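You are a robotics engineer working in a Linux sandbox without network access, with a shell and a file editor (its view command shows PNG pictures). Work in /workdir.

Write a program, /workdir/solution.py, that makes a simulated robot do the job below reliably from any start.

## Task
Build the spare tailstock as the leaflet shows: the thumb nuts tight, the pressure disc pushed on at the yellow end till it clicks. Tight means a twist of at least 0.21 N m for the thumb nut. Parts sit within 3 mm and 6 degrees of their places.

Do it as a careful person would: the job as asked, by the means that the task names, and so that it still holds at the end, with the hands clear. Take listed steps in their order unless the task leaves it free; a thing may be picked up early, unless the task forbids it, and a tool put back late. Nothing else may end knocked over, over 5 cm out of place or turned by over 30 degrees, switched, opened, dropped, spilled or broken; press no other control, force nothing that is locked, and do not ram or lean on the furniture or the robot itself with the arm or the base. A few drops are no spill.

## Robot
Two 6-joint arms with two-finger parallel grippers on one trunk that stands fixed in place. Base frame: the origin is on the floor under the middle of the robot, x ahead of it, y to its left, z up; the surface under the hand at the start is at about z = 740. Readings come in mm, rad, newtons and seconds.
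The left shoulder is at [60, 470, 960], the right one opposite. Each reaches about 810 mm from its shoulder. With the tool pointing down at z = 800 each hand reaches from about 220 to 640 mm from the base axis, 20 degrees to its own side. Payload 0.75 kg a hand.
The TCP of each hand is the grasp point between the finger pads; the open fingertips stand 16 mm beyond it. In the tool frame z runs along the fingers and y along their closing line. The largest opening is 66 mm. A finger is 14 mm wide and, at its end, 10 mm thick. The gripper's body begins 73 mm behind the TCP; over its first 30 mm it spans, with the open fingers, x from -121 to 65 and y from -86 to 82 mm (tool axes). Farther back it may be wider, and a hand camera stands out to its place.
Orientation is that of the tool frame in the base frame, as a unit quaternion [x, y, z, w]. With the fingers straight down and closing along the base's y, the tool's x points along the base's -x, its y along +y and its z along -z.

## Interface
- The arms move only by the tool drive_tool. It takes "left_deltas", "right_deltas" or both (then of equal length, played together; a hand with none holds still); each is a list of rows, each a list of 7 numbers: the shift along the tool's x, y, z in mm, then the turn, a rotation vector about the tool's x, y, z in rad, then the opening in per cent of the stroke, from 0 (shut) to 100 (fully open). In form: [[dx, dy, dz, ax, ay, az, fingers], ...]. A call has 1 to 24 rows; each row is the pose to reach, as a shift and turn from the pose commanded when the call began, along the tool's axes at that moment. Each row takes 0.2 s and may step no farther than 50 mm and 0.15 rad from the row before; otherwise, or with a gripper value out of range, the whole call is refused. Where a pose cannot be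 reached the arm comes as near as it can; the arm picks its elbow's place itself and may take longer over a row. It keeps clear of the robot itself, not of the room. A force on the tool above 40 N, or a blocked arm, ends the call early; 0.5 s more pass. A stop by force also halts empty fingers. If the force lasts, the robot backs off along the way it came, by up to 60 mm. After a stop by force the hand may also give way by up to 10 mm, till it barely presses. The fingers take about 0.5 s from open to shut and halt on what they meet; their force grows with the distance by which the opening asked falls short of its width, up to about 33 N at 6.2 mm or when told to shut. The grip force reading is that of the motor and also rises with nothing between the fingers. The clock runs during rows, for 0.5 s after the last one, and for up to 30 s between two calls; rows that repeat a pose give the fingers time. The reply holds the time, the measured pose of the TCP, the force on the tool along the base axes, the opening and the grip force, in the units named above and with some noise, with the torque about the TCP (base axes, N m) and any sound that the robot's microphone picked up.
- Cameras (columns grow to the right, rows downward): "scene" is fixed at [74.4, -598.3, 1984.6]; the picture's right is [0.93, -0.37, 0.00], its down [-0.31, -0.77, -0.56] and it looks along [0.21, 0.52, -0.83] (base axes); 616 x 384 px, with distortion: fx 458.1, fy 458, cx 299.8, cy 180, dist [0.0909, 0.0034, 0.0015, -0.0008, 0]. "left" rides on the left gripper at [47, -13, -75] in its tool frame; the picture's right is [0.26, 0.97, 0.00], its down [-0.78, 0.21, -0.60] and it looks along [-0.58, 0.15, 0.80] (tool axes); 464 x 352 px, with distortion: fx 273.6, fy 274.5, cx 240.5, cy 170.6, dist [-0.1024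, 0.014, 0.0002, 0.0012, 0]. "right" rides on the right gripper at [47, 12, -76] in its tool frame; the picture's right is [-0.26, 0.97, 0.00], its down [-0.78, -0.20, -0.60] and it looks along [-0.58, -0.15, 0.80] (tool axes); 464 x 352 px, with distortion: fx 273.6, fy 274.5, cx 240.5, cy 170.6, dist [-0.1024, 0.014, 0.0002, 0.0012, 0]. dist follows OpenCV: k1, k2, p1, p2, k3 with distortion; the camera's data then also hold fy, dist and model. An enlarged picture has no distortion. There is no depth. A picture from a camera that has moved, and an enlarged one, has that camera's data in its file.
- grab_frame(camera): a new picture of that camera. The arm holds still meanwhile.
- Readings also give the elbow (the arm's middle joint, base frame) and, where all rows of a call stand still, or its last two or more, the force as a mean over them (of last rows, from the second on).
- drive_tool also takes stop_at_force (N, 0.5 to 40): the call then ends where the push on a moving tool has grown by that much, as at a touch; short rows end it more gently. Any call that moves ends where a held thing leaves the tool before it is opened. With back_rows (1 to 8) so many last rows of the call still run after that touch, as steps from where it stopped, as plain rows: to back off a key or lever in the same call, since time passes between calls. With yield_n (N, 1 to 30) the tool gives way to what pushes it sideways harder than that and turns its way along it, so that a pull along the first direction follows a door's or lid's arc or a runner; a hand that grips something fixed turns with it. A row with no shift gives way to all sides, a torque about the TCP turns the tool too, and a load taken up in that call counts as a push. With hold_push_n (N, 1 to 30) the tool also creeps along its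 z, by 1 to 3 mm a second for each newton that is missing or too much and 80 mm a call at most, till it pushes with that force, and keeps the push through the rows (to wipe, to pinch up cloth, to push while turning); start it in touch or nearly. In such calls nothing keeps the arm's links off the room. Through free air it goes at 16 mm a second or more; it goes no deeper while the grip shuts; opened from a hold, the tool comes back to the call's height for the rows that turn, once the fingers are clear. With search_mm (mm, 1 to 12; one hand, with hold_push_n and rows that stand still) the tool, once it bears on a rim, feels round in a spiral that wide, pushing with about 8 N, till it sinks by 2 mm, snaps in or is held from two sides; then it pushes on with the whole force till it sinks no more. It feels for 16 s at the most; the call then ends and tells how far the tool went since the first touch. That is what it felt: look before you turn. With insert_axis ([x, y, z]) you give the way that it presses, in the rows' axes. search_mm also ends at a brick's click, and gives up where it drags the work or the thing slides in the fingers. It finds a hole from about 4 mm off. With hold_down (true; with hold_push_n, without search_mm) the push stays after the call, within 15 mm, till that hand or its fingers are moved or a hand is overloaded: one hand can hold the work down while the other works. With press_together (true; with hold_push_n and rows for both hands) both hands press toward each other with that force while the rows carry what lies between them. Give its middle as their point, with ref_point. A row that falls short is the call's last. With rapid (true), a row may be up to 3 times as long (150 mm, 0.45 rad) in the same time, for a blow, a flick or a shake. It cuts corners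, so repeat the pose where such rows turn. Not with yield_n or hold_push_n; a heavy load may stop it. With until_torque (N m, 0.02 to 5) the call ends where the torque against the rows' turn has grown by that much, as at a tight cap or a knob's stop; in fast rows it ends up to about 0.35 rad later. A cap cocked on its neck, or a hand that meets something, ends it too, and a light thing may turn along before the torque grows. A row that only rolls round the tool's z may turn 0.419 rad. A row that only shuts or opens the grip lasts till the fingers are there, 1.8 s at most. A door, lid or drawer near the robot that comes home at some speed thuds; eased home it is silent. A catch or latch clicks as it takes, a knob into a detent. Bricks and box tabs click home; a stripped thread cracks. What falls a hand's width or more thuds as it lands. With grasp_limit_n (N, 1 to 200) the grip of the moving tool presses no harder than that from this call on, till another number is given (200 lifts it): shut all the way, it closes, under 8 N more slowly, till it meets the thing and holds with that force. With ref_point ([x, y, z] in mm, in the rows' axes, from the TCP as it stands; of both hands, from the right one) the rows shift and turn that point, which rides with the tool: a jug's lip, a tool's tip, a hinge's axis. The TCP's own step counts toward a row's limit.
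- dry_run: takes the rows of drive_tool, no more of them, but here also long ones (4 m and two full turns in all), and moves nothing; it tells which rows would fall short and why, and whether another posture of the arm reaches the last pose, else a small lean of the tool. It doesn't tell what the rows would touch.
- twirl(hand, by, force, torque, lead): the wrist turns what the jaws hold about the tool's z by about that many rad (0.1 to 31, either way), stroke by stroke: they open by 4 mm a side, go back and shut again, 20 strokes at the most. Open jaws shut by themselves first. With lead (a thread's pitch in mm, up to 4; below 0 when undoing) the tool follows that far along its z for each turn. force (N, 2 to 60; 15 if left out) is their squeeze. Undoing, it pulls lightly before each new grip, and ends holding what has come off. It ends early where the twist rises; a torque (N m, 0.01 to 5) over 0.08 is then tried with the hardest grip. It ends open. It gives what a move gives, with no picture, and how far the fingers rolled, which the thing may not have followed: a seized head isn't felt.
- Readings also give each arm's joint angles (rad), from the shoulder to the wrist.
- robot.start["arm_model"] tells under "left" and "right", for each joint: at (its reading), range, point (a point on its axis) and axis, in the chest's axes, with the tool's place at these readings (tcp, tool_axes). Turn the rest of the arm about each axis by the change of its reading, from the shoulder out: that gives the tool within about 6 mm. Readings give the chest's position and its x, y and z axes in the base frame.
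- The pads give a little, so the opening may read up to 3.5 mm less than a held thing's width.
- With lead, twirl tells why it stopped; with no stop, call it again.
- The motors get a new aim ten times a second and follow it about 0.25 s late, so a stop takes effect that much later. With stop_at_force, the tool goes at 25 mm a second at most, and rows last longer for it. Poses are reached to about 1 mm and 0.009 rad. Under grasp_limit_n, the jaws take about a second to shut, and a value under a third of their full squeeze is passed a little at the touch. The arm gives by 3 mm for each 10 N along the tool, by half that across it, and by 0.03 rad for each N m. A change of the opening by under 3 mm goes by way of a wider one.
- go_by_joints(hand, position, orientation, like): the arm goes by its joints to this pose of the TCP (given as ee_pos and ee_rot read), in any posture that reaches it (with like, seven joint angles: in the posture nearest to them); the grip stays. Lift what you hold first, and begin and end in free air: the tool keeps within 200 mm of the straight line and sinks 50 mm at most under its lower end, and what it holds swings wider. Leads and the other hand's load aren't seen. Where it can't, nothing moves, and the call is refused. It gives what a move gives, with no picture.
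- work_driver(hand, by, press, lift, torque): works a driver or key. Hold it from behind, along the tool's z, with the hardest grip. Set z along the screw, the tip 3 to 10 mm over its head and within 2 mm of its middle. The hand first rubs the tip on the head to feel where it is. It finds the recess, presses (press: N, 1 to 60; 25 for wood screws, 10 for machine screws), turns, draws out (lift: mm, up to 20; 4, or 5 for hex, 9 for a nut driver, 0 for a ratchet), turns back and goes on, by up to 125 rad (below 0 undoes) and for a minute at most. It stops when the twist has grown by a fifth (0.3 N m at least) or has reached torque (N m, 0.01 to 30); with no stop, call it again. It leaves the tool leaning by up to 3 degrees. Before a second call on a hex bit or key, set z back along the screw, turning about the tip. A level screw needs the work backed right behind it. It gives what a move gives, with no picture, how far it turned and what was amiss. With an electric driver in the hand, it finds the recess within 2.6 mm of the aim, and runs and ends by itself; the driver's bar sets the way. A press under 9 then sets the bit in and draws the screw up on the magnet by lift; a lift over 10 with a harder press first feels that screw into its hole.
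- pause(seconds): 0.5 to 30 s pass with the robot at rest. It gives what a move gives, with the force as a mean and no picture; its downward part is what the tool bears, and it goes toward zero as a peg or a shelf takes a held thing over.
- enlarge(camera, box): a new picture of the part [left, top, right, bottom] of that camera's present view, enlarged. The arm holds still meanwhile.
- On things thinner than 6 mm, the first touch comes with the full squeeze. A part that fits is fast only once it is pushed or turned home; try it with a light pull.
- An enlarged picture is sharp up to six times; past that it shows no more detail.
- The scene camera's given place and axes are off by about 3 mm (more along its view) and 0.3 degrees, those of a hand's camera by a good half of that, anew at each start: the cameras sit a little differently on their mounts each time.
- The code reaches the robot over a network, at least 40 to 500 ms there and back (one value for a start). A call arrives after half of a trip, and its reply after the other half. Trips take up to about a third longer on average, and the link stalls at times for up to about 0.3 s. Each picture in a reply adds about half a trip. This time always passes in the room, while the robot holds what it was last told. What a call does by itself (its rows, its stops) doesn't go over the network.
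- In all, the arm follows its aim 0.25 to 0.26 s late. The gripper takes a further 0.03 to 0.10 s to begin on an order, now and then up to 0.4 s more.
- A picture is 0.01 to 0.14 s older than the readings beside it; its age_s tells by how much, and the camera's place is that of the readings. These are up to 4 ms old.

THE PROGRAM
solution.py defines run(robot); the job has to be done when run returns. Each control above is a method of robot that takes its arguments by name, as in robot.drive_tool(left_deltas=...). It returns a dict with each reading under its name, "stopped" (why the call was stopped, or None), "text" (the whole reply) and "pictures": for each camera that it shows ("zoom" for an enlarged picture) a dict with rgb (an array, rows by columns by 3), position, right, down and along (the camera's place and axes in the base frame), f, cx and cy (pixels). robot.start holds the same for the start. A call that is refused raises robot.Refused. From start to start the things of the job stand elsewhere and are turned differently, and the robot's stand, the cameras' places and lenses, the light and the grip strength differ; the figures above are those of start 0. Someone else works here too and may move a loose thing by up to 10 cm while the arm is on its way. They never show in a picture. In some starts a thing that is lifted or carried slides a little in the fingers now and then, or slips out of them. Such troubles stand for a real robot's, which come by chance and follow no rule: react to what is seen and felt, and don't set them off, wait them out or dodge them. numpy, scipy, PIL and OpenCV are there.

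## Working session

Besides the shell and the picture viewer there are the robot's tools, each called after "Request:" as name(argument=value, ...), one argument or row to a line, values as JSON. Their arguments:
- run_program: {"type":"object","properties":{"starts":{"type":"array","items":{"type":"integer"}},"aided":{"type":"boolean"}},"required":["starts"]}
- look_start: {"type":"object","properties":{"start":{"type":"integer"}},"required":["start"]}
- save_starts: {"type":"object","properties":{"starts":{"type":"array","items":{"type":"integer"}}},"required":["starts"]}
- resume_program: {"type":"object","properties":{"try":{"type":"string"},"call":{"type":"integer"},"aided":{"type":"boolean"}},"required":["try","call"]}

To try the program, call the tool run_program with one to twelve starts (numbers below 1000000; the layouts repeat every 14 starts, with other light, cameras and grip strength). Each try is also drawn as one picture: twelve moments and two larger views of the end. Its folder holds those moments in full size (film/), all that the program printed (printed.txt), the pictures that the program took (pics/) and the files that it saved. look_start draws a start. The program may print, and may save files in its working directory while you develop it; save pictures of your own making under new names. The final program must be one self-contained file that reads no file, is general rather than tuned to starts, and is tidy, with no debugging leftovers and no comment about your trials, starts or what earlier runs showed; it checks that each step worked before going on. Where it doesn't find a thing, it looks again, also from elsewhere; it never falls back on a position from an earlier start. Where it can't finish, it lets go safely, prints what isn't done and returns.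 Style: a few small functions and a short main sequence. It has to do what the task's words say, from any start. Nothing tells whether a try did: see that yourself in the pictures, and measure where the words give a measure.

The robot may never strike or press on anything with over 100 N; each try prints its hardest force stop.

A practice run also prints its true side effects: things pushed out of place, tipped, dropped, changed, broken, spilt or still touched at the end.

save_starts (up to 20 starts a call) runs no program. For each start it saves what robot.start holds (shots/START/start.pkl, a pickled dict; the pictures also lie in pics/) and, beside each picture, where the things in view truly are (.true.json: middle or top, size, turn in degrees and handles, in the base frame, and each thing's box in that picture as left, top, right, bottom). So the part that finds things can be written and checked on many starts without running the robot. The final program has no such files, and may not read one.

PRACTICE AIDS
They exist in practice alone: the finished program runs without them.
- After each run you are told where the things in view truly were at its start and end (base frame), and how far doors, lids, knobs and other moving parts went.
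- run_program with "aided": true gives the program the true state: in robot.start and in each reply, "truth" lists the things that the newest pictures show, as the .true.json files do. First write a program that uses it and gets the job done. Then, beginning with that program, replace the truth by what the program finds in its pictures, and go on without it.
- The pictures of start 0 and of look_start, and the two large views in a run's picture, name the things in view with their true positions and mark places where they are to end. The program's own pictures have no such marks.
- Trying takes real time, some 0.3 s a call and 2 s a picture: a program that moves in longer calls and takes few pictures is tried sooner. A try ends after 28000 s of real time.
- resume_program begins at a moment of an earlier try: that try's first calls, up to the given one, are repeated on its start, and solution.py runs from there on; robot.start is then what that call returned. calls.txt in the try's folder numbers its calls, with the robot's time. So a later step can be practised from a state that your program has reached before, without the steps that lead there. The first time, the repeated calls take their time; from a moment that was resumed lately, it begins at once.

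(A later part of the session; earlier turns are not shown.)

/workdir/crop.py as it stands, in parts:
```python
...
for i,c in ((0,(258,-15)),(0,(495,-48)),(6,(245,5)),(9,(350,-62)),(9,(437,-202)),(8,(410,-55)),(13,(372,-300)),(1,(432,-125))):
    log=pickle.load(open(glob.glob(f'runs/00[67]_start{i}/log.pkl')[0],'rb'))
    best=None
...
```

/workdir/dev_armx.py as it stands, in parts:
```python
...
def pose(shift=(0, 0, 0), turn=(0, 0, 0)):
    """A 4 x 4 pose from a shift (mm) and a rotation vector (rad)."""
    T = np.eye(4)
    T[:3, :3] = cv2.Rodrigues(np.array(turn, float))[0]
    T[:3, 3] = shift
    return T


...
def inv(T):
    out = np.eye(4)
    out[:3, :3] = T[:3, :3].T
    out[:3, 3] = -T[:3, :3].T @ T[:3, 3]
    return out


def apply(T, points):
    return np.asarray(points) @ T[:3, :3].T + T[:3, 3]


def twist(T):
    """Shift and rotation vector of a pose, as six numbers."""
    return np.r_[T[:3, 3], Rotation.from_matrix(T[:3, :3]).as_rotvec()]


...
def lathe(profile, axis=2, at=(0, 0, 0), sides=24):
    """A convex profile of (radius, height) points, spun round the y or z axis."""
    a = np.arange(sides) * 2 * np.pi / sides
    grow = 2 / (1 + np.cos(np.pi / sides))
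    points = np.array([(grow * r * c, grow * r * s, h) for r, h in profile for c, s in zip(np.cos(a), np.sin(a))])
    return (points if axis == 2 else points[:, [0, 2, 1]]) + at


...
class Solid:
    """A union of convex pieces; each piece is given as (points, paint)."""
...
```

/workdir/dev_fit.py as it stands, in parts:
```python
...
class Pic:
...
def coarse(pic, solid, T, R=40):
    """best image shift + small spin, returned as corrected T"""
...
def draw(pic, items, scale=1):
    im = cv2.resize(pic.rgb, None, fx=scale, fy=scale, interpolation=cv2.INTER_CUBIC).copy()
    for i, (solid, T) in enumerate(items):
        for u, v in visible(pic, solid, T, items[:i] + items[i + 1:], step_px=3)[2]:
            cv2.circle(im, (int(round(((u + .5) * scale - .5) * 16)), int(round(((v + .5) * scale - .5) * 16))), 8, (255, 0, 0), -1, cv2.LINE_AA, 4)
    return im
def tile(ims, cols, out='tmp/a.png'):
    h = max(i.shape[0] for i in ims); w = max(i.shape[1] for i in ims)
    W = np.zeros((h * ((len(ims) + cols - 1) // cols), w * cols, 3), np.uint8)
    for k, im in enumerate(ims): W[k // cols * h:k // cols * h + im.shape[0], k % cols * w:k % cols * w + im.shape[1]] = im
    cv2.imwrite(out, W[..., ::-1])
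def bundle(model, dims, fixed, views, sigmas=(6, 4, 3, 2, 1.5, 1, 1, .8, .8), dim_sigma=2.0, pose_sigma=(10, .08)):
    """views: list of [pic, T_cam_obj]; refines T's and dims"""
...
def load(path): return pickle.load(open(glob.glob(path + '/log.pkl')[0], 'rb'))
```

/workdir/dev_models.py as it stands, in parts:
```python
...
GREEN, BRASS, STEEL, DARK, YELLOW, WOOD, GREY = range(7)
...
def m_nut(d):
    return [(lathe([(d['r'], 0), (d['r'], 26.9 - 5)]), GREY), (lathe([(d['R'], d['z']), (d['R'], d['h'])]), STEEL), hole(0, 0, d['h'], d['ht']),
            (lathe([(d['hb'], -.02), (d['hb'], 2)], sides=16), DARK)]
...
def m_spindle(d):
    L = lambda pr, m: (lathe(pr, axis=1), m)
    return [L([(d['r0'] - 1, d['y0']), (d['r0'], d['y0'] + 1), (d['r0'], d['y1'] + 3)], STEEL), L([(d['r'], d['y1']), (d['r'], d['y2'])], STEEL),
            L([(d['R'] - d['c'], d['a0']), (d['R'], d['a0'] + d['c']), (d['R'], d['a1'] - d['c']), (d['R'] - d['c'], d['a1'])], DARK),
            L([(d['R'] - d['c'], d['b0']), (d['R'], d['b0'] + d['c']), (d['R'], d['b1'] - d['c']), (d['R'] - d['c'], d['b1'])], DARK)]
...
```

View /workdir/tmp/a.png

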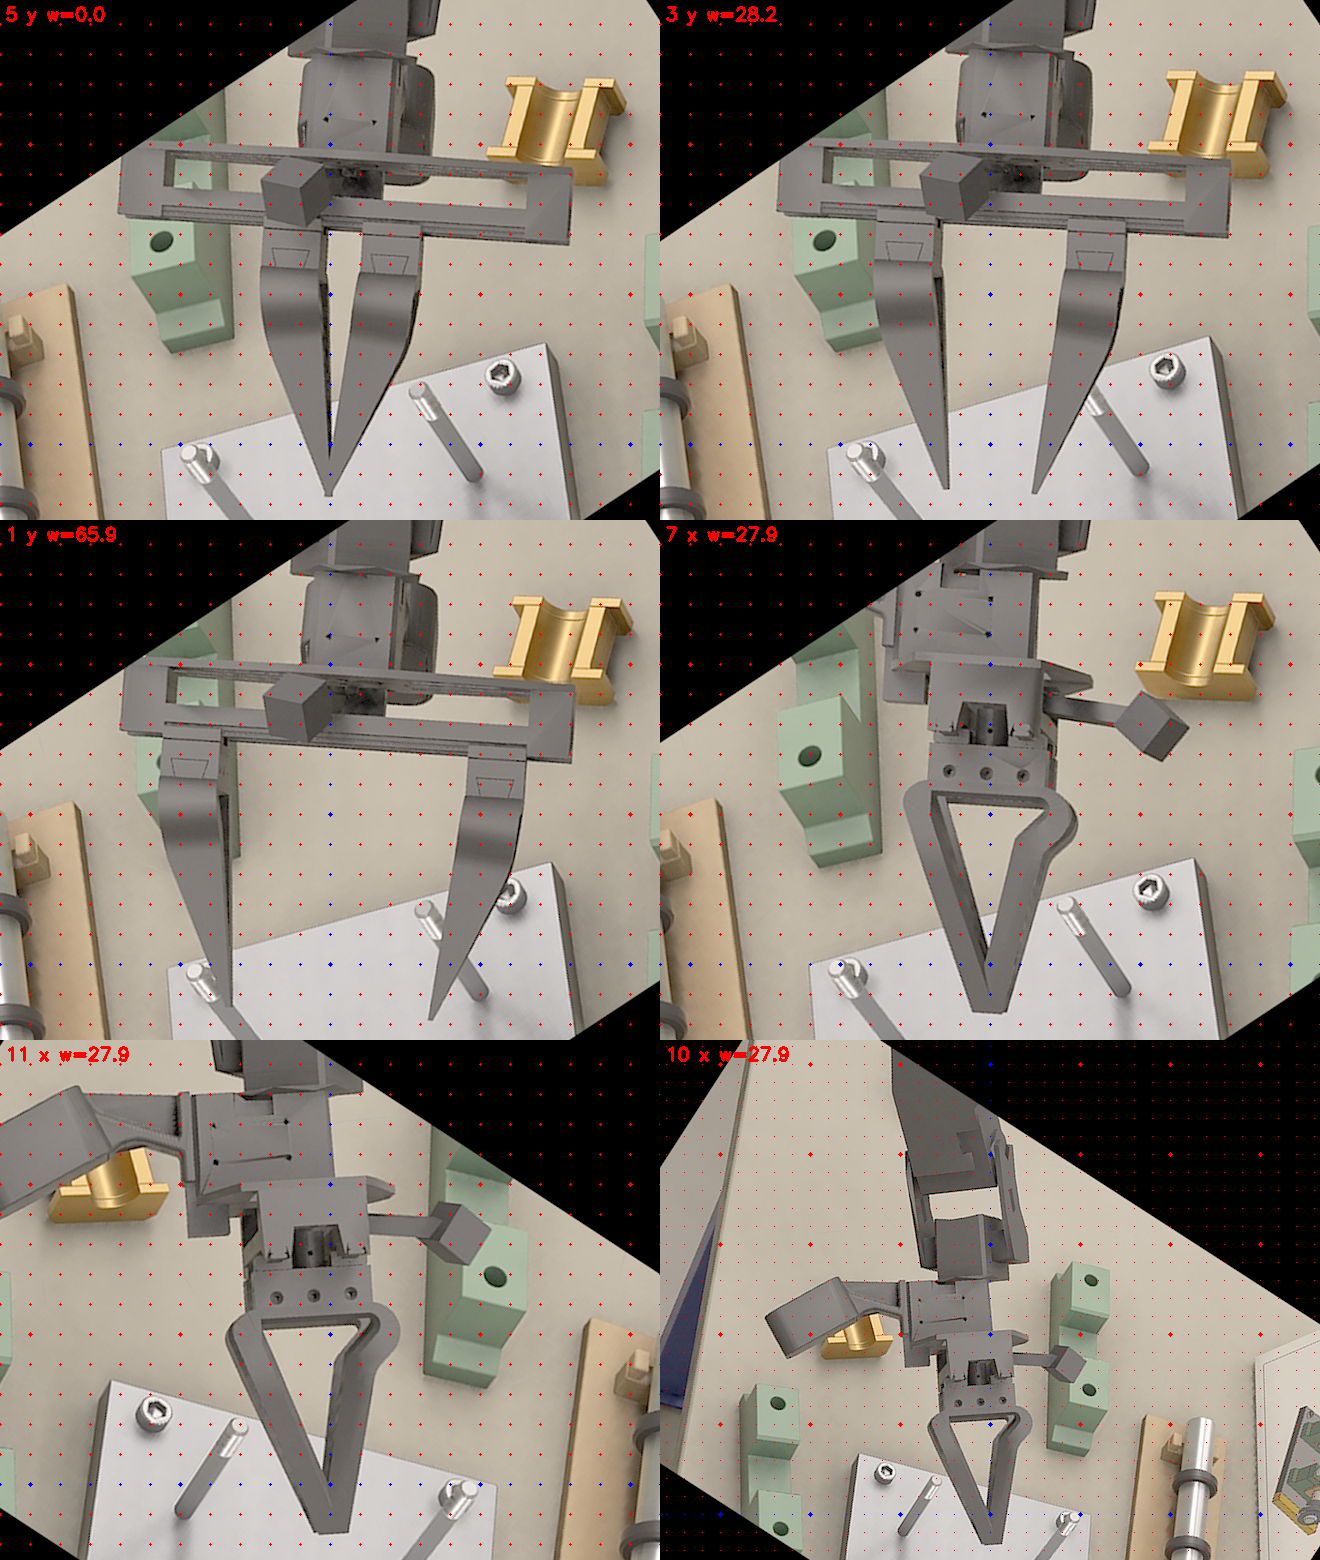

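```bash
cd /workdir && python3 - <<'EOF'
from dev_fit import *
L=load('runs/011_start0'); M=load('runs/005_start3')
ims=[cv2.resize(np.asarray(p['rgb'],'u1'),None,fx=1.5,fy=1.5,interpolation=cv2.INTER_CUBIC) for p in (L[19],L[17],M[38],M[39],M[40],M[41])]
tile(ims,2)
EOF
```

```text
(no output)
```

View /workdir/tmp/a.png

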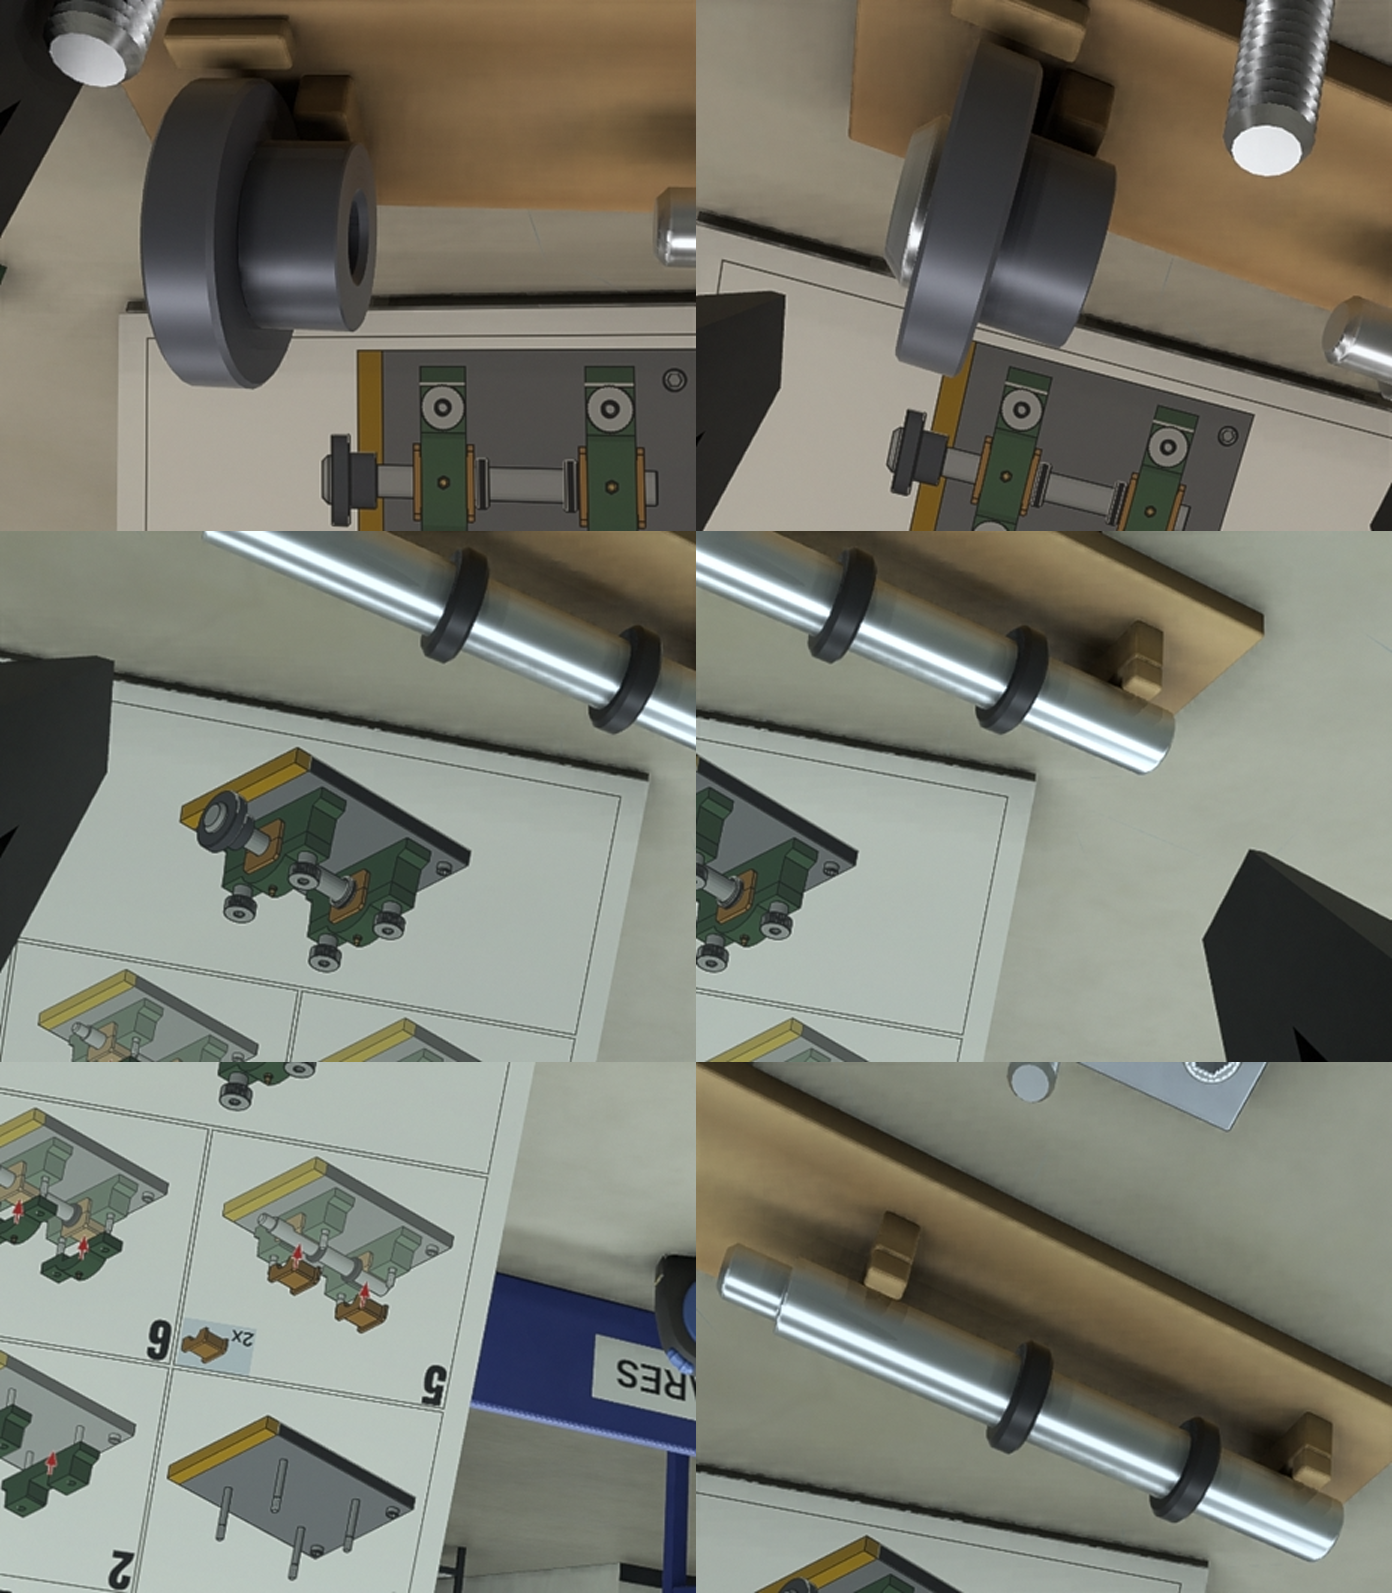

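```bash
cd /workdir && cat > t10.py <<'EOF'
from dev_fit import *
from scipy.optimize import least_squares
np.set_printoptions(precision=2, suppress=True)
M=load('runs/005_start3')
D=dict(r0=8, r=10, R=15, c=.7, y0=-92, y1=-74, y2=92, a0=-14.5, a1=-7.5, b0=38, b1=45)
S=Solid(m_spindle(D))
W=pose([601,240,773],Z*np.radians(-4))
views=[]
for i in (25,27,29,41):
    p=Pic(M[i]); T=inv(p.T)@W
    for _ in range(2): T=coarse(p,S,T,R=130 if _==0 else 20)
    views.append([p,T])
d=bundle(m_spindle,D,['y0','y2','c','r','R'],views,sigmas=(5,3,2,1.5,1,1,.8,.8))
S=Solid(m_spindle(d))
tile([draw(p,[(S,T)],1.5) for p,T in views],2)
EOF
python3 t10.py
```

```text
rms,w [[0.52, 0.74], [0.5, 0.72], [0.5, 0.72], [0.43, 0.7]]
{'r0': (7.05, 0.16), 'y1': (-76.86, 0.26), 'a0': (-15.52, 0.41), 'a1': (-6.92, 0.42), 'b0': (37.06, 0.37), 'b1': (46.05, 0.35)}
```

View /workdir/tmp/a.png

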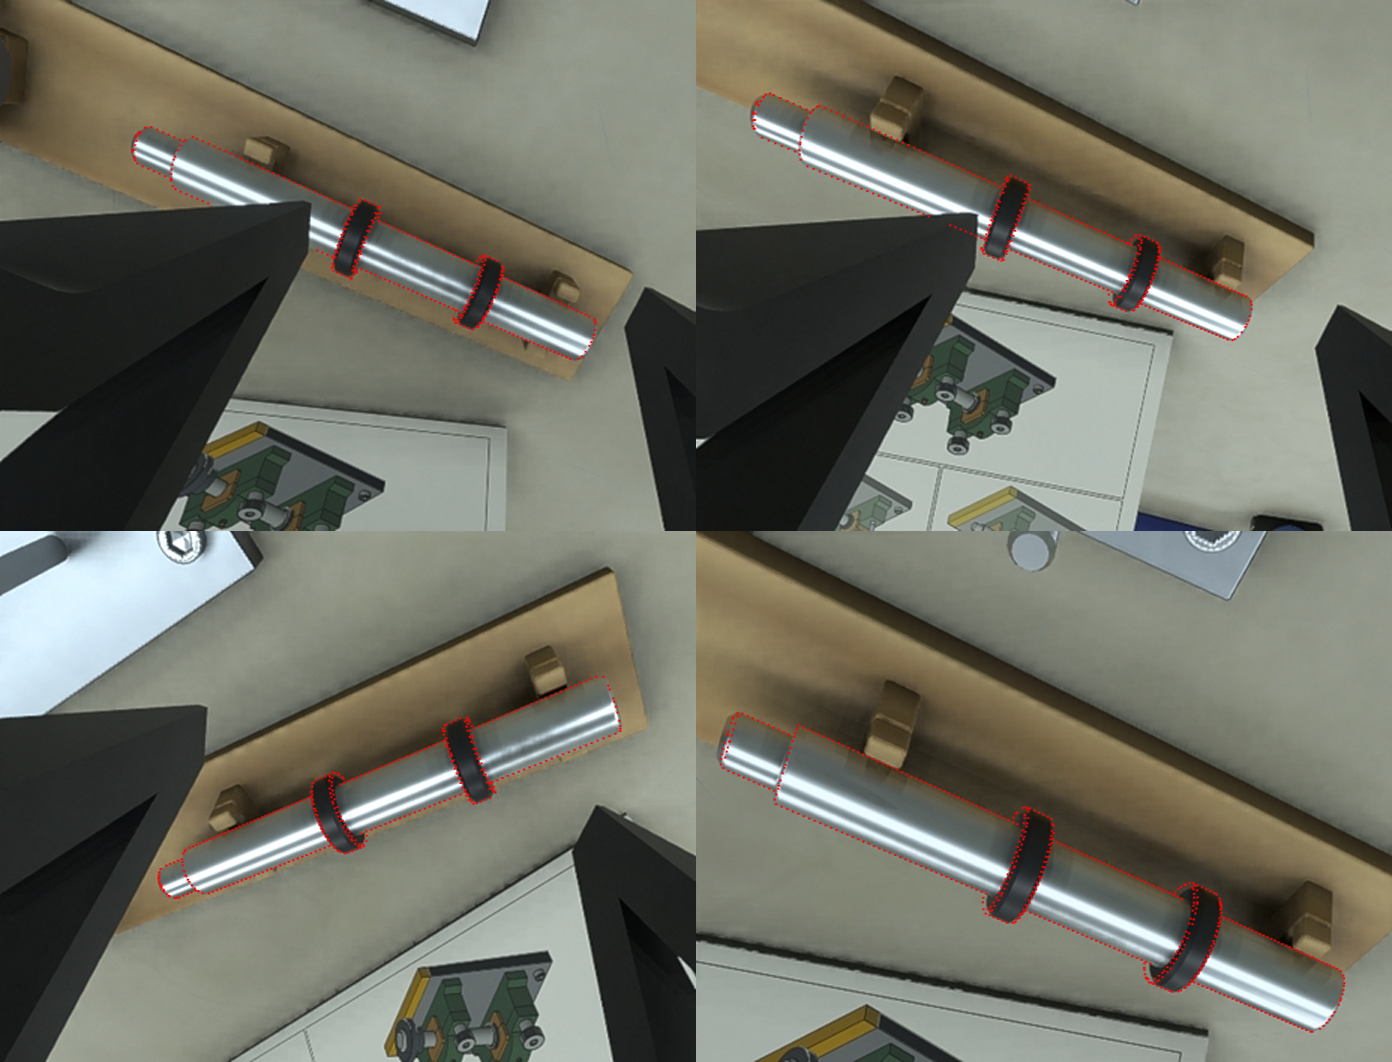

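```bash
cd /workdir && cat > t10.py <<'EOF'
from dev_fit import *
np.set_printoptions(precision=2, suppress=True)
M=load('runs/005_start3'); L=load('runs/011_start0')
def m_spindle(d):
    L = lambda pr, m: (lathe(pr, axis=1), m)
    return [L([(d['r0'] - d['cr'], d['y0']), (d['r0'], d['y0'] + d['cy']), (d['r0'], d['y1'] + 3)], STEEL), L([(d['r'], d['y1']), (d['r'], d['y2'])], STEEL),
            L([(d['R'] - d['c'], d['a0']), (d['R'], d['a0'] + d['c']), (d['R'], d['a1'] - d['c']), (d['R'] - d['c'], d['a1'])], DARK),
            L([(d['R'] - d['c'], d['b0']), (d['R'], d['b0'] + d['c']), (d['R'], d['b1'] - d['c']), (d['R'] - d['c'], d['b1'])], DARK)]
D=dict(r0=7, r=10, R=15, c=1, y0=-92, y1=-76, y2=92, a0=-14.5, a1=-7.5, b0=38, b1=45, cr=1.5, cy=2)
S=Solid(m_spindle(D))
W=pose([601,240,773],Z*np.radians(-4))
views=[]
for i in (25,27,29,41):
    p=Pic(M[i]); T=inv(p.T)@W
    for _ in range(2): T=coarse(p,S,T,R=130 if _==0 else 20)
    views.append([p,T])
for i in (1,3,5):
    p=Pic(L[i]); T=inv(p.T)@pose([580,250,773],Z*np.radians(-2))
    for _ in range(2): T=coarse(p,S,T,R=130 if _==0 else 20)
    views.append([p,T])
d=bundle(m_spindle,D,['y0','y2','c','cr','cy'],views,sigmas=(5,3,2,1.5,1,1,.8,.6,.6))
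S=Solid(m_spindle(d))
ims=[draw(p,[(S,T)],1.5) for p,T in views]
ims=[ims[3],ims[5][:528,230:]]
# disc
def m_disc(d):
    L = lambda pr, m: (lathe(pr, axis=1, sides=32), m)
    return [L([(d['R']-1, d['y0']),(d['R'], d['y0']+1), (d['R'], d['y1']-1),(d['R']-1, d['y1'])], GREY), L([(d['r'], d['y1'] - 3), (d['r'], d['y2'])], GREY), L([(d['rb'], d['y2'] - 2), (d['rb'], d['y2'] + .02)], DARK),
            L([(d['rd'], d['y0'] + 2), (d['rd'], d['ye']), (d['rt'], d['yd'])], STEEL)]
D=dict(R=28, r=16, rb=7.5, rd=15, rt=11, y0=-11.5, y1=1, y2=17.5, yd=-17.5, ye=-14)
S=Solid(m_disc(D)); views=[]
for i,c in ((13,(172,155)),(15,(170,130)),(17,(195,135)),(19,(165,155)),(20,(298,218))):
    p=Pic(L[i]); T=inv(p.T)@pose([585,88,777.],Z*np.radians(-2)); T[:3,3]=np.r_[(np.array(c)-p.c)/p.f,1]*T[2,3]
    for _ in range(3): T=coarse(p,S,T,R=30)
    views.append([p,T])
d=bundle(m_disc,D,['R','y2'],views,sigmas=(8,6,5,3,2,1.5,1,1,.8,.6,.6), pose_sigma=(15,.1))
S=Solid(m_disc(d)); ims+=[draw(p,[(S,T)],1.5)[:528,:696] for p,T in views]
tile(ims,2)
EOF
python3 t10.py
```

```text
rms,w [[0.49, 0.69], [0.39, 0.68], [0.44, 0.68], [0.41, 0.66], [0.39, 0.72], [0.41, 0.69], [0.41, 0.71]]
{'r0': (5.09, 0.13), 'r': (8.21, 0.05), 'R': (12.65, 0.1), 'y1': (-75.78, 0.28), 'a0': (-14.47, 0.31), 'a1': (-5.72, 0.32), 'b0': (37.8, 0.29), 'b1': (46.79, 0.29)}
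rms,w [[0.36, 0.73], [0.35, 0.75], [0.26, 0.71], [0.31, 0.68], [0.26, 0.72]]
{'r': (16.94, 0.08), 'rb': (8.71, 0.14), 'rd': (15.06, 0.23), 'rt': (11.21, 0.34), 'y0': (-11.57, 0.11), 'y1': (0.52, 0.1), 'yd': (-17.54, 0.19), 'ye': (-13.49, 0.17)}
```

View /workdir/tmp/a.png

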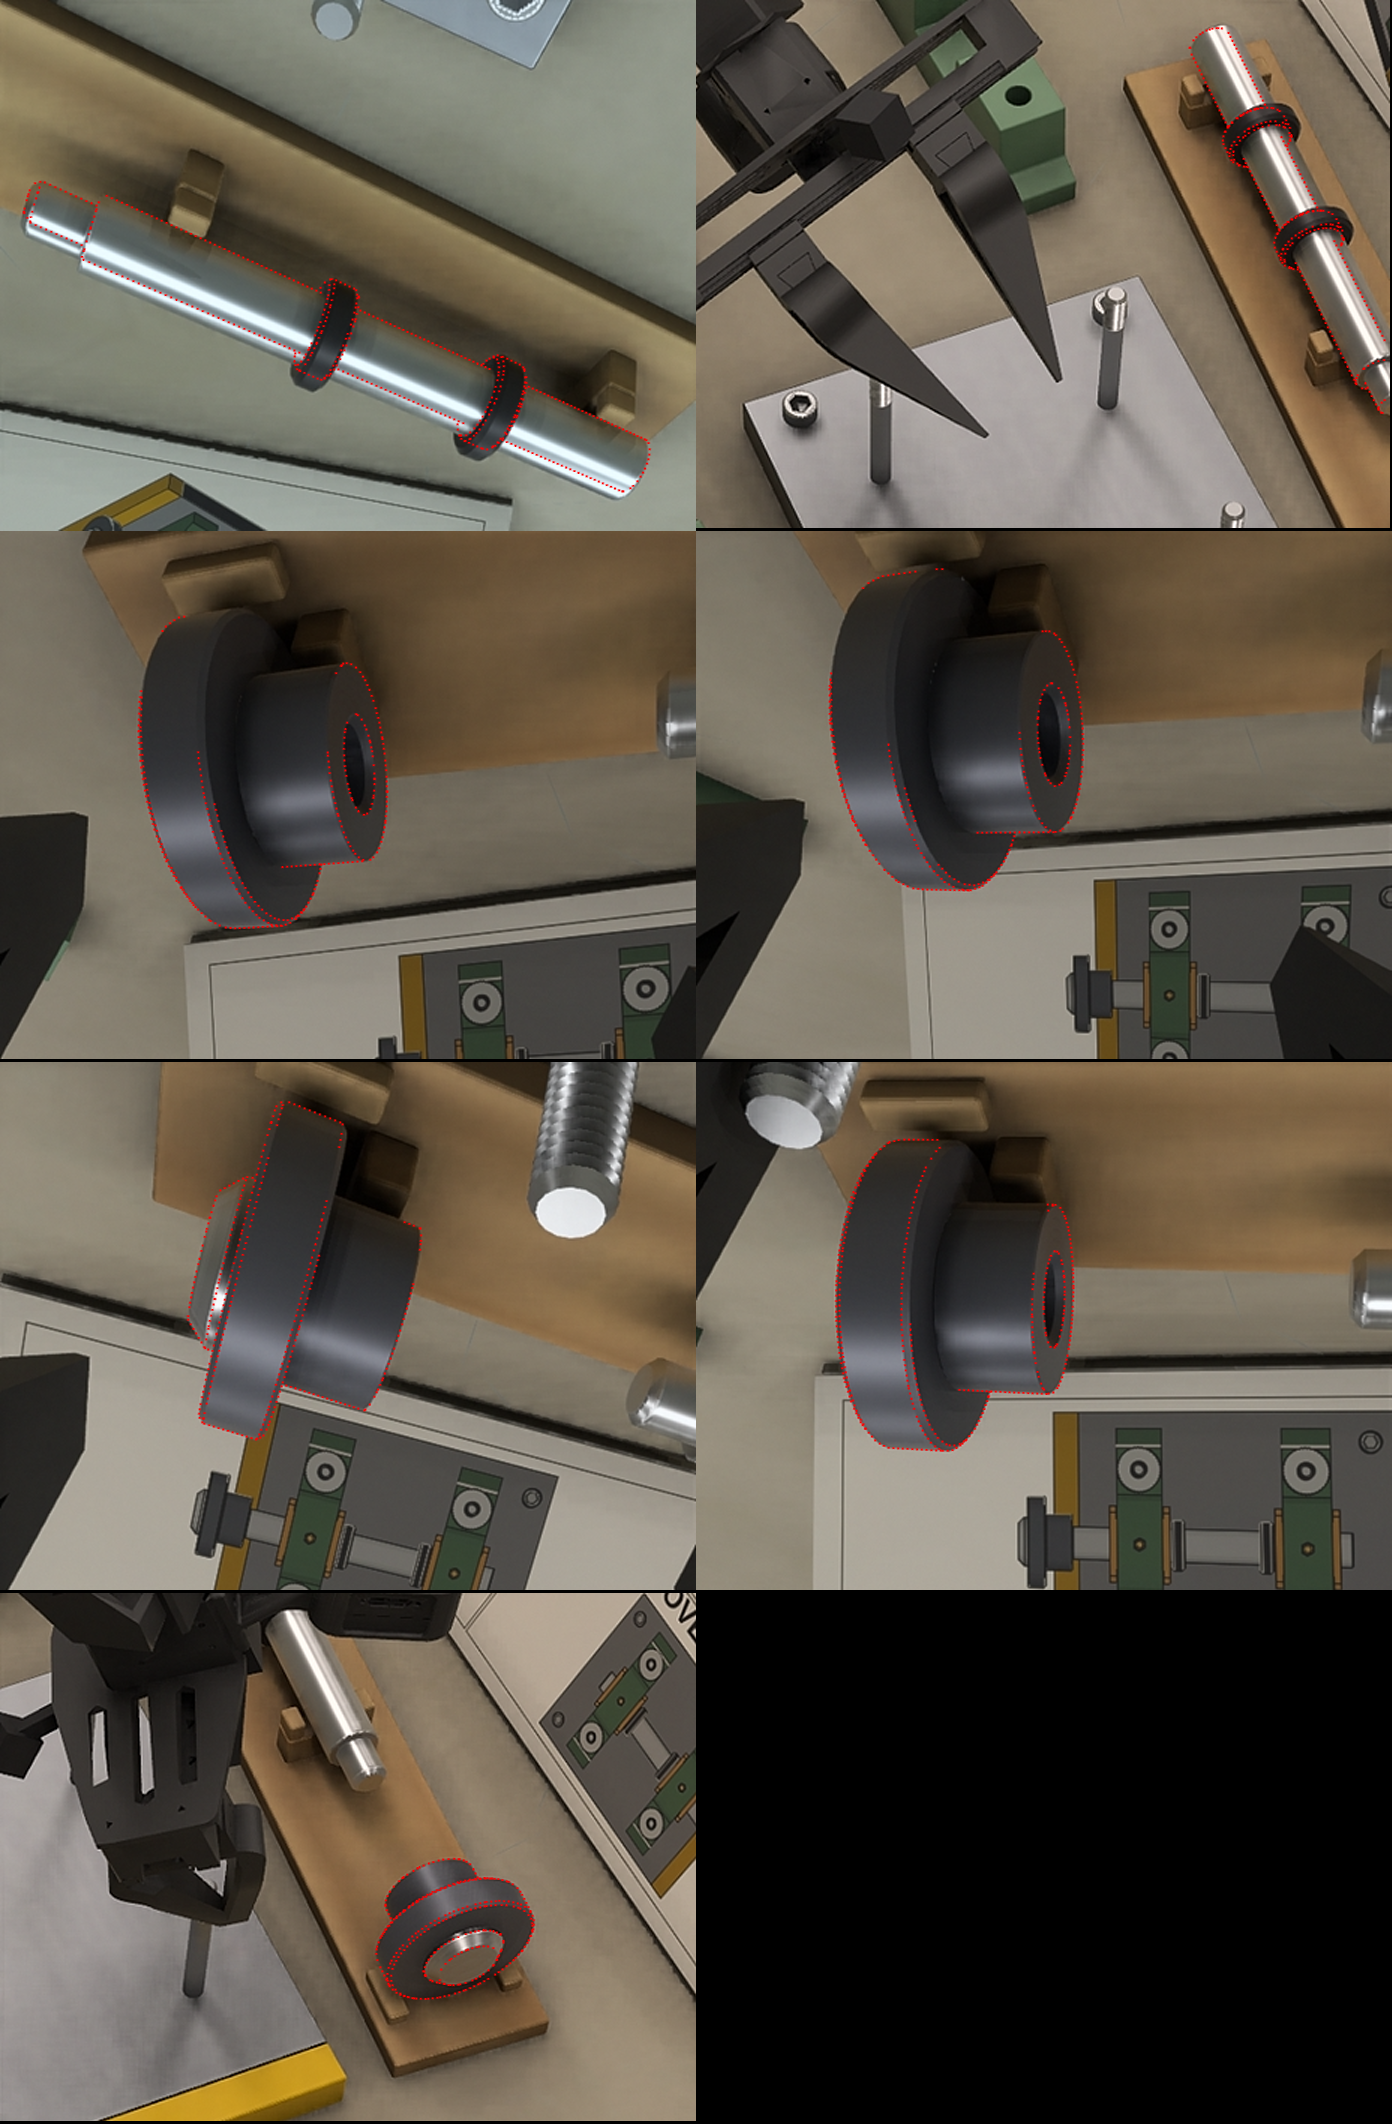

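```bash
cd /workdir && cat > t10.py <<'EOF'
from dev_fit import *
np.set_printoptions(precision=2, suppress=True)
M=load('runs/005_start3')
D=dict(r=8, R=13.6, z=15, h=27, ht=4.5, hb=5)
S=Solid(m_nut(D)); views=[]
for i,c,P,flip in ((57,(165,105),(428,-101),1),(59,(50,190),(428,-101),1),(61,(192,100),(362,-327),0),(63,(181,165),(362,-327),0)):
    p=Pic(M[i]); p.black[:]=0; W=pose([*P,753.5],X*np.pi*flip); T=inv(p.T)@W; T[:3,3]=np.r_[(np.array(c)-p.c)/p.f,1]*T[2,3]; T=T@pose([0,0,-13.5])
    for _ in range(3): T=coarse(p,S,T,R=25)
    views.append([p,T])
d=bundle(m_nut,D,['h'],views,sigmas=(8,6,5,4,3,2,2,1.5,1.5,1,1), pose_sigma=(15,.1))
S=Solid(m_nut(d)); tile([draw(p,[(S,T)],1.5)[:528,:696] for p,T in views],2)
EOF
python3 t10.py
```

```text
rms,w [[0.68, 0.52], [0.56, 0.76], [0.74, 0.58], [0.63, 0.73]]
{'r': (8.39, 0.07), 'R': (13.59, 0.11), 'z': (14.85, 0.08), 'ht': (5.09, 0.06), 'hb': (5.15, 0.06)}
```

View /workdir/tmp/a.png

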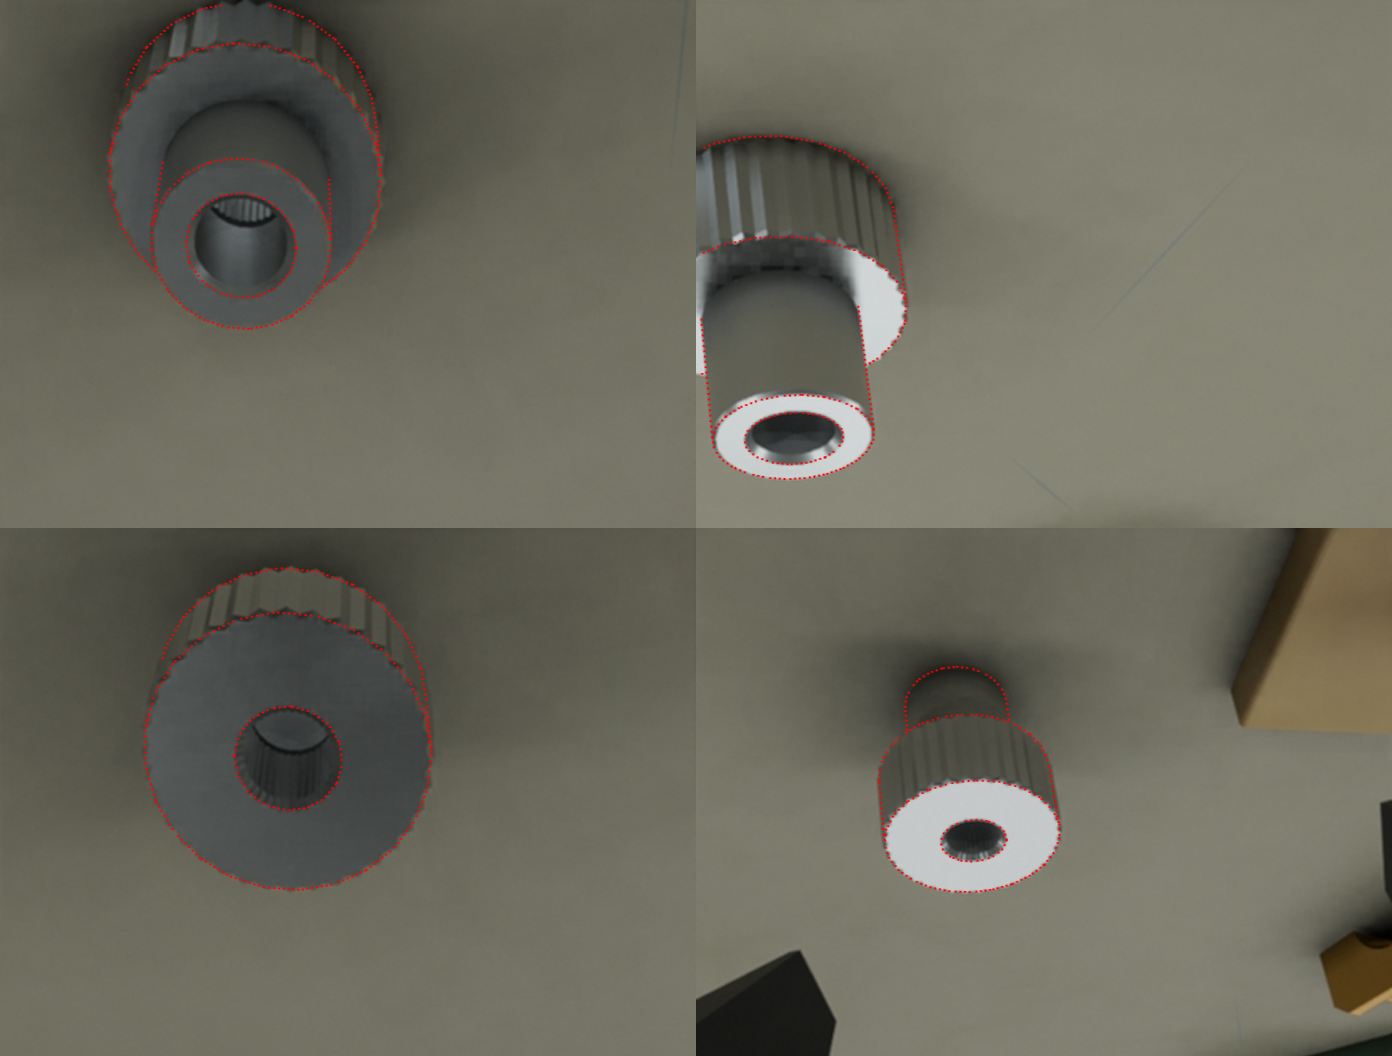

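```bash
cd /workdir && cat > t11.py <<'EOF'
from dev_fit import *
ims=[]
def scat(rgbs,title):
    px=np.vstack([cv2.GaussianBlur(np.asarray(r,'f4'),(0,0),.8).reshape(-1,3) for r in rgbs]); 
    br=px[px.mean(1)>60]; t=np.median(br,0)
    l=np.log((px+10)/(t+10)); a=l[:,1]-l[:,0]; b=l[:,1]-l[:,2]
    im=np.full((260,260,3),255,'u1'); u=((a+.7)*200).astype(int); v=(259-(b+.4)*130).astype(int); ok=(u>=0)&(u<260)&(v>=0)&(v<260)
    cnt=np.zeros((260,260)); np.add.at(cnt,(v[ok],u[ok]),1)
    im[v[ok],u[ok]]=px[ok]; im[cnt<6]=255
    for x in np.arange(-.6,.61,.2):
        for y in np.arange(-.4,1.6,.2): cv2.circle(im,(int((x+.7)*200),int(259-(y+.4)*130)),1,(255,0,0) if abs(x*y)>1e-6 else (0,0,255),-1)
    cv2.putText(im,f'{title} {t.round()}',(2,12),0,.4,(0,0,0)); return im
for i in range(14):
    L=load(f'runs/00[67]_start{i}'); ims.append(scat([p['rgb'] for p in L[1:]],i))
L=load('runs/005_start3'); ims.append(scat([p['rgb'] for p in L[8:36]],'L3')); ims.append(scat([p['rgb'] for p in L[42:64]],'R3'))
L=load('runs/011_start0'); ims.append(scat([p['rgb'] for p in L[12:20]],'L0'))
tile(ims,6)
L=load('runs/006_start1')
for p in L: print({k:(np.round(v,3).tolist() if k not in('rgb','state','truth','tag','cam','model') and v is not None else '') for k,v in p.items()}, p['rgb'].shape)
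EOF
python3 t11.py
```

```text
{'position': [179.8, 868.5, 1518.9], 'right': [-0.962, -0.274, 0.0], 'down': [-0.18, 0.631, -0.755], 'along': [0.207, -0.726, -0.656], 'f': 403.1, 'cx': 299.8, 'cy': 180.0, 'fy': 403.0, 'dist': [0.091, 0.003, 0.002, -0.001, 0.0], 'model': '', 'age_s': 0.119, 'rgb': '', 'cam': '', 'tag': '', 'state': '', 'truth': '', 'box': ''} (384, 616, 3)
{'position': [179.8, 868.5, 1518.9], 'right': [-0.962, -0.274, 0.0], 'down': [-0.18, 0.631, -0.755], 'along': [0.207, -0.726, -0.656], 'f': 1433.6, 'cx': 268.4, 'cy': 422.2, 'age_s': 0.135, 'rgb': '', 'cam': '', 'tag': '', 'state': '', 'truth': '', 'box': [223.966, 61.026, 397.963, 169.492]} (385, 616, 3)
{'position': [179.8, 868.5, 1518.9], 'right': [-0.962, -0.274, 0.0], 'down': [-0.18, 0.631, -0.755], 'along': [0.207, -0.726, -0.656], 'f': 1274.3, 'cx': 328.9, 'cy': 283.6, 'age_s': 0.118, 'rgb': '', 'cam': '', 'tag': '', 'state': '', 'truth': '', 'box': [195.417, 90.146, 391.173, 212.176]} (385, 616, 3)
{'position': [179.8, 868.5, 1518.9], 'right': [-0.962, -0.274, 0.0], 'down': [-0.18, 0.631, -0.755], 'along': [0.207, -0.726, -0.656], 'f': 1113.1, 'cx': 386.8, 'cy': 146.0, 'age_s': 0.134, 'rgb': '', 'cam': '', 'tag': '', 'state': '', 'truth': '', 'box': [158.73, 127.433, 382.464, 266.904]} (385, 616, 3)
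{'position': [179.8, 868.5, 1518.9], 'right': [-0.962, -0.274, 0.0], 'down': [-0.18, 0.631, -0.755], 'along': [0.207, -0.726, -0.656], 'f': 966.0, 'cx': 445.6, 'cy': 6.5, 'age_s': 0.117, 'rgb': '', 'cam': '', 'tag': '', 'state': '', 'truth': '', 'box': [109.524, 177.539, 370.568, 340.268]} (385, 616, 3)
{'position': [179.8, 868.5, 1518.9], 'right': [-0.962, -0.274, 0.0], 'down': [-0.18, 0.631, -0.755], 'along': [0.207, -0.726, -0.656], 'f': 850.0, 'cx': 494.5, 'cy': -34.5, 'age_s': 0.133, 'rgb': '', 'cam': '', 'tag': '', 'state': '', 'truth': '', 'box': [57.786, 197.2, 357.444, 384.0]} (385, 616, 3)
```

View /workdir/tmp/a.png

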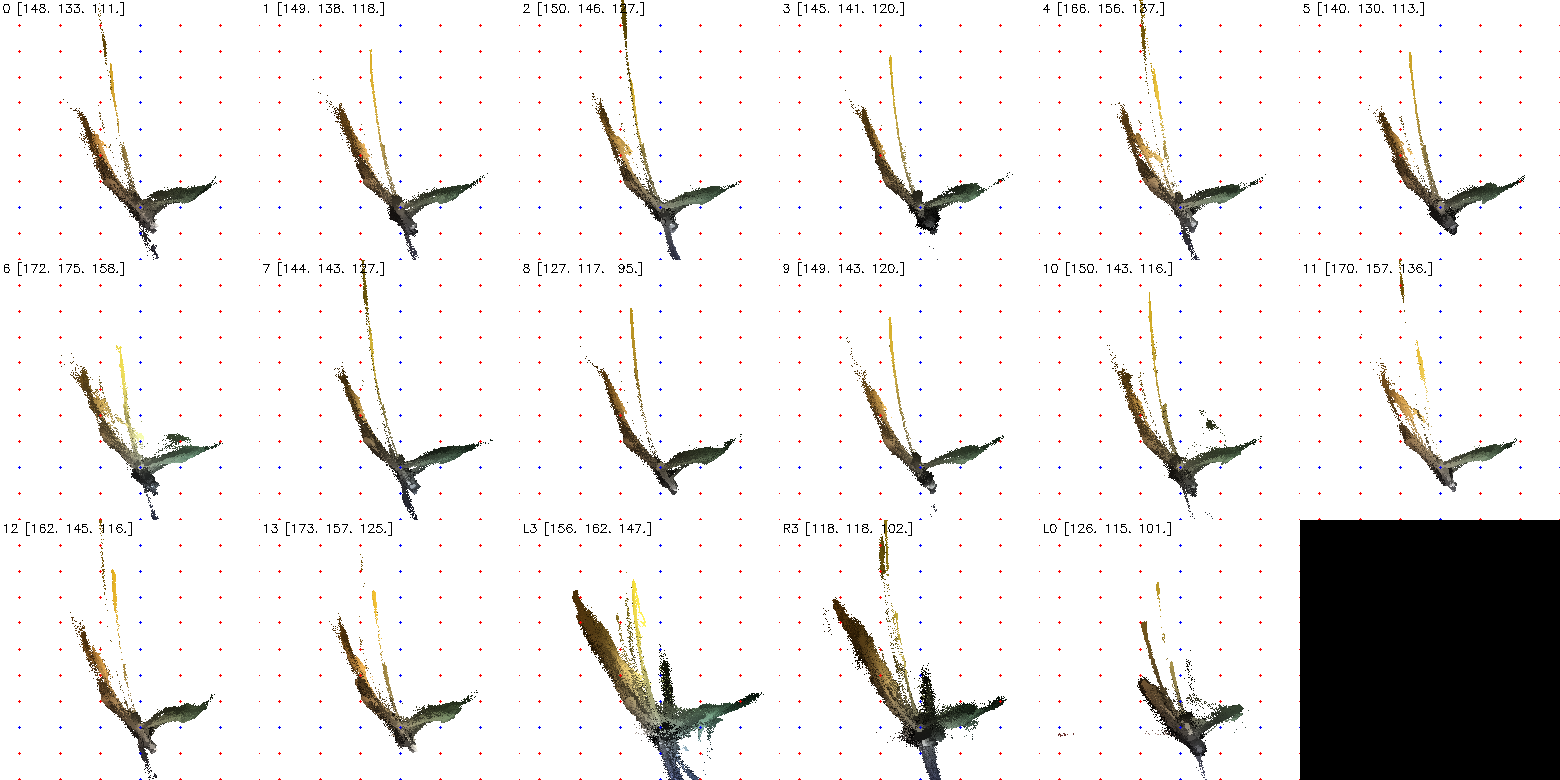

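```bash
cd /workdir && cat > t12.py <<'EOF'
from dev_armx import *
from dev_fit import *
np.set_printoptions(precision=2, suppress=True, linewidth=200)
out={}
ims=[]
for side in('left','right'):
    S=np.array([60,470 if side=='left' else -470,960.]); Ms=[]; tips=[]
    for i in range(14):
        st=pickle.load(open(f'shots/{i}/start.pkl','rb')); p=Pic(st['pictures'][side])
        T=np.eye(4); T[:3,:3]=Rotation.from_quat(st[side+'_ee_rot']).as_matrix(); T[:3,3]=st[side+'_ee_pos']
        M=inv(T)@p.T; Ms.append(M)
        w=st[side+'_gripper_width']/2
        pr=p.px(apply(inv(M),[[5.5,-w,16],[5.5,w,16],[-5.5,-w,16],[-5.5,w,16]]))
        print(side,i,twist(M)*[1,1,1,57.3,57.3,57.3],p.f,p.c,w)
        if i<6:
            im=cv2.resize(p.rgb,None,fx=4,fy=4,interpolation=cv2.INTER_CUBIC)
            for u in pr: cv2.circle(im,tuple(((u+.5)*4-.5).round().astype(int)),2,(255,0,0),-1)
            for x in(140,335) if side=='left' else (160,345): ims.append((255*(im[280:640,x*4-110:x*4+110]/255)**.6).astype('u1'))
    print('mean',np.mean([twist(M) for M in Ms],0).round(4).tolist(),np.std([twist(M) for M in Ms],0))
tile(ims,6)
EOF
python3 t12.py
```

```text
left 0 [ 47.05 -12.03 -77.71 -31.4  -23.84  72.28] [273.6 274.5] [240.  170.1] 32.95
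left 1 [ 46.68 -14.63 -76.58 -31.33 -23.84  72.58] [273.6 274.5] [240.  170.1] 33.0
left 2 [ 45.5  -12.81 -78.07 -31.07 -24.01  72.41] [273.6 274.5] [240.  170.1] 33.0
left 3 [ 48.79 -14.13 -77.1  -31.2  -24.14  72.39] [273.6 274.5] [240.  170.1] 33.1
left 4 [ 47.35 -12.39 -77.73 -31.2  -23.96  72.42] [273.6 274.5] [240.  170.1] 32.95
left 5 [ 47.75 -13.43 -77.71 -31.21 -24.01  72.46] [273.6 274.5] [240.  170.1] 33.15
left 6 [ 47.53 -11.39 -75.71 -31.17 -23.93  72.46] [273.6 274.5] [240.  170.1] 32.9
left 7 [ 46.46 -11.43 -76.94 -30.99 -24.04  72.44] [273.6 274.5] [240.  170.1] 33.0
left 8 [ 46.98 -12.39 -75.98 -31.18 -23.93  72.42] [273.6 274.5] [240.  170.1] 32.95
left 9 [ 47.75 -11.51 -77.29 -31.01 -24.15  72.39] [273.6 274.5] [240.  170.1] 33.0
left 10 [ 47.36 -12.04 -75.94 -31.25 -23.91  72.39] [273.6 274.5] [240.  170.1] 33.0
left 11 [ 45.74 -11.38 -76.62 -31.25 -23.9   72.38] [273.6 274.5] [240.  170.1] 33.0
left 12 [ 47.31 -12.48 -77.89 -31.22 -23.92  72.46] [273.6 274.5] [240.  170.1] 33.1
left 13 [ 47.57 -12.58 -77.62 -31.05 -23.99  72.48] [273.6 274.5] [240.  170.1] 33.1
mean [47.131, -12.4721, -77.0629, -0.5441, -0.4183, 1.264] [0.81 0.97 0.76 0.   0.   0.  ]
right 0 [ 47.42  13.14 -75.01 -25.76 -33.28 100.88] [273.6 274.5] [240.  170.1] 33.05
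right 1 [ 49.05  13.65 -74.95 -25.69 -33.34 100.78] [273.6 274.5] [240.  170.1] 33.0
right 2 [ 47.41  13.03 -76.56 -25.66 -33.45 100.82] [273.6 274.5] [240.  170.1] 33.2
right 3 [ 47.3   11.39 -75.47 -25.6  -33.38 100.72] [273.6 274.5] [240.  170.1] 32.95
right 4 [ 46.75  11.45 -74.01 -25.8  -33.39 100.83] [273.6 274.5] [240.  170.1] 33.1
right 5 [ 46.95  11.26 -74.14 -25.52 -33.31 100.86] [273.6 274.5] [240.  170.1] 33.0
right 6 [ 47.    13.21 -74.48 -25.67 -33.2  100.87] [273.6 274.5] [240.  170.1] 32.95
right 7 [ 47.74  13.91 -73.89 -25.66 -33.22 100.91] [273.6 274.5] [240.  170.1] 32.85
right 8 [ 45.63  12.18 -75.58 -25.76 -33.53 100.92] [273.6 274.5] [240.  170.1] 33.15
right 9 [ 47.38  11.35 -75.63 -25.77 -33.19 100.73] [273.6 274.5] [240.  170.1] 32.95
right 10 [ 46.99  10.79 -75.97 -25.59 -33.43 100.77] [273.6 274.5] [240.  170.1] 33.0
right 11 [ 45.6   11.25 -74.75 -25.69 -33.46 100.67] [273.6 274.5] [240.  170.1] 32.95
right 12 [ 46.32  11.85 -74.41 -25.71 -33.57 100.79] [273.6 274.5] [240.  170.1] 33.1
right 13 [ 46.52  11.76 -73.24 -25.57 -33.22 100.81] [273.6 274.5] [240.  170.1] 33.1
mean [47.0039, 12.1589, -74.863, -0.4481, -0.5821, 1.7594] [0.84 0.99 0.88 0.   0.   0.  ]
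```

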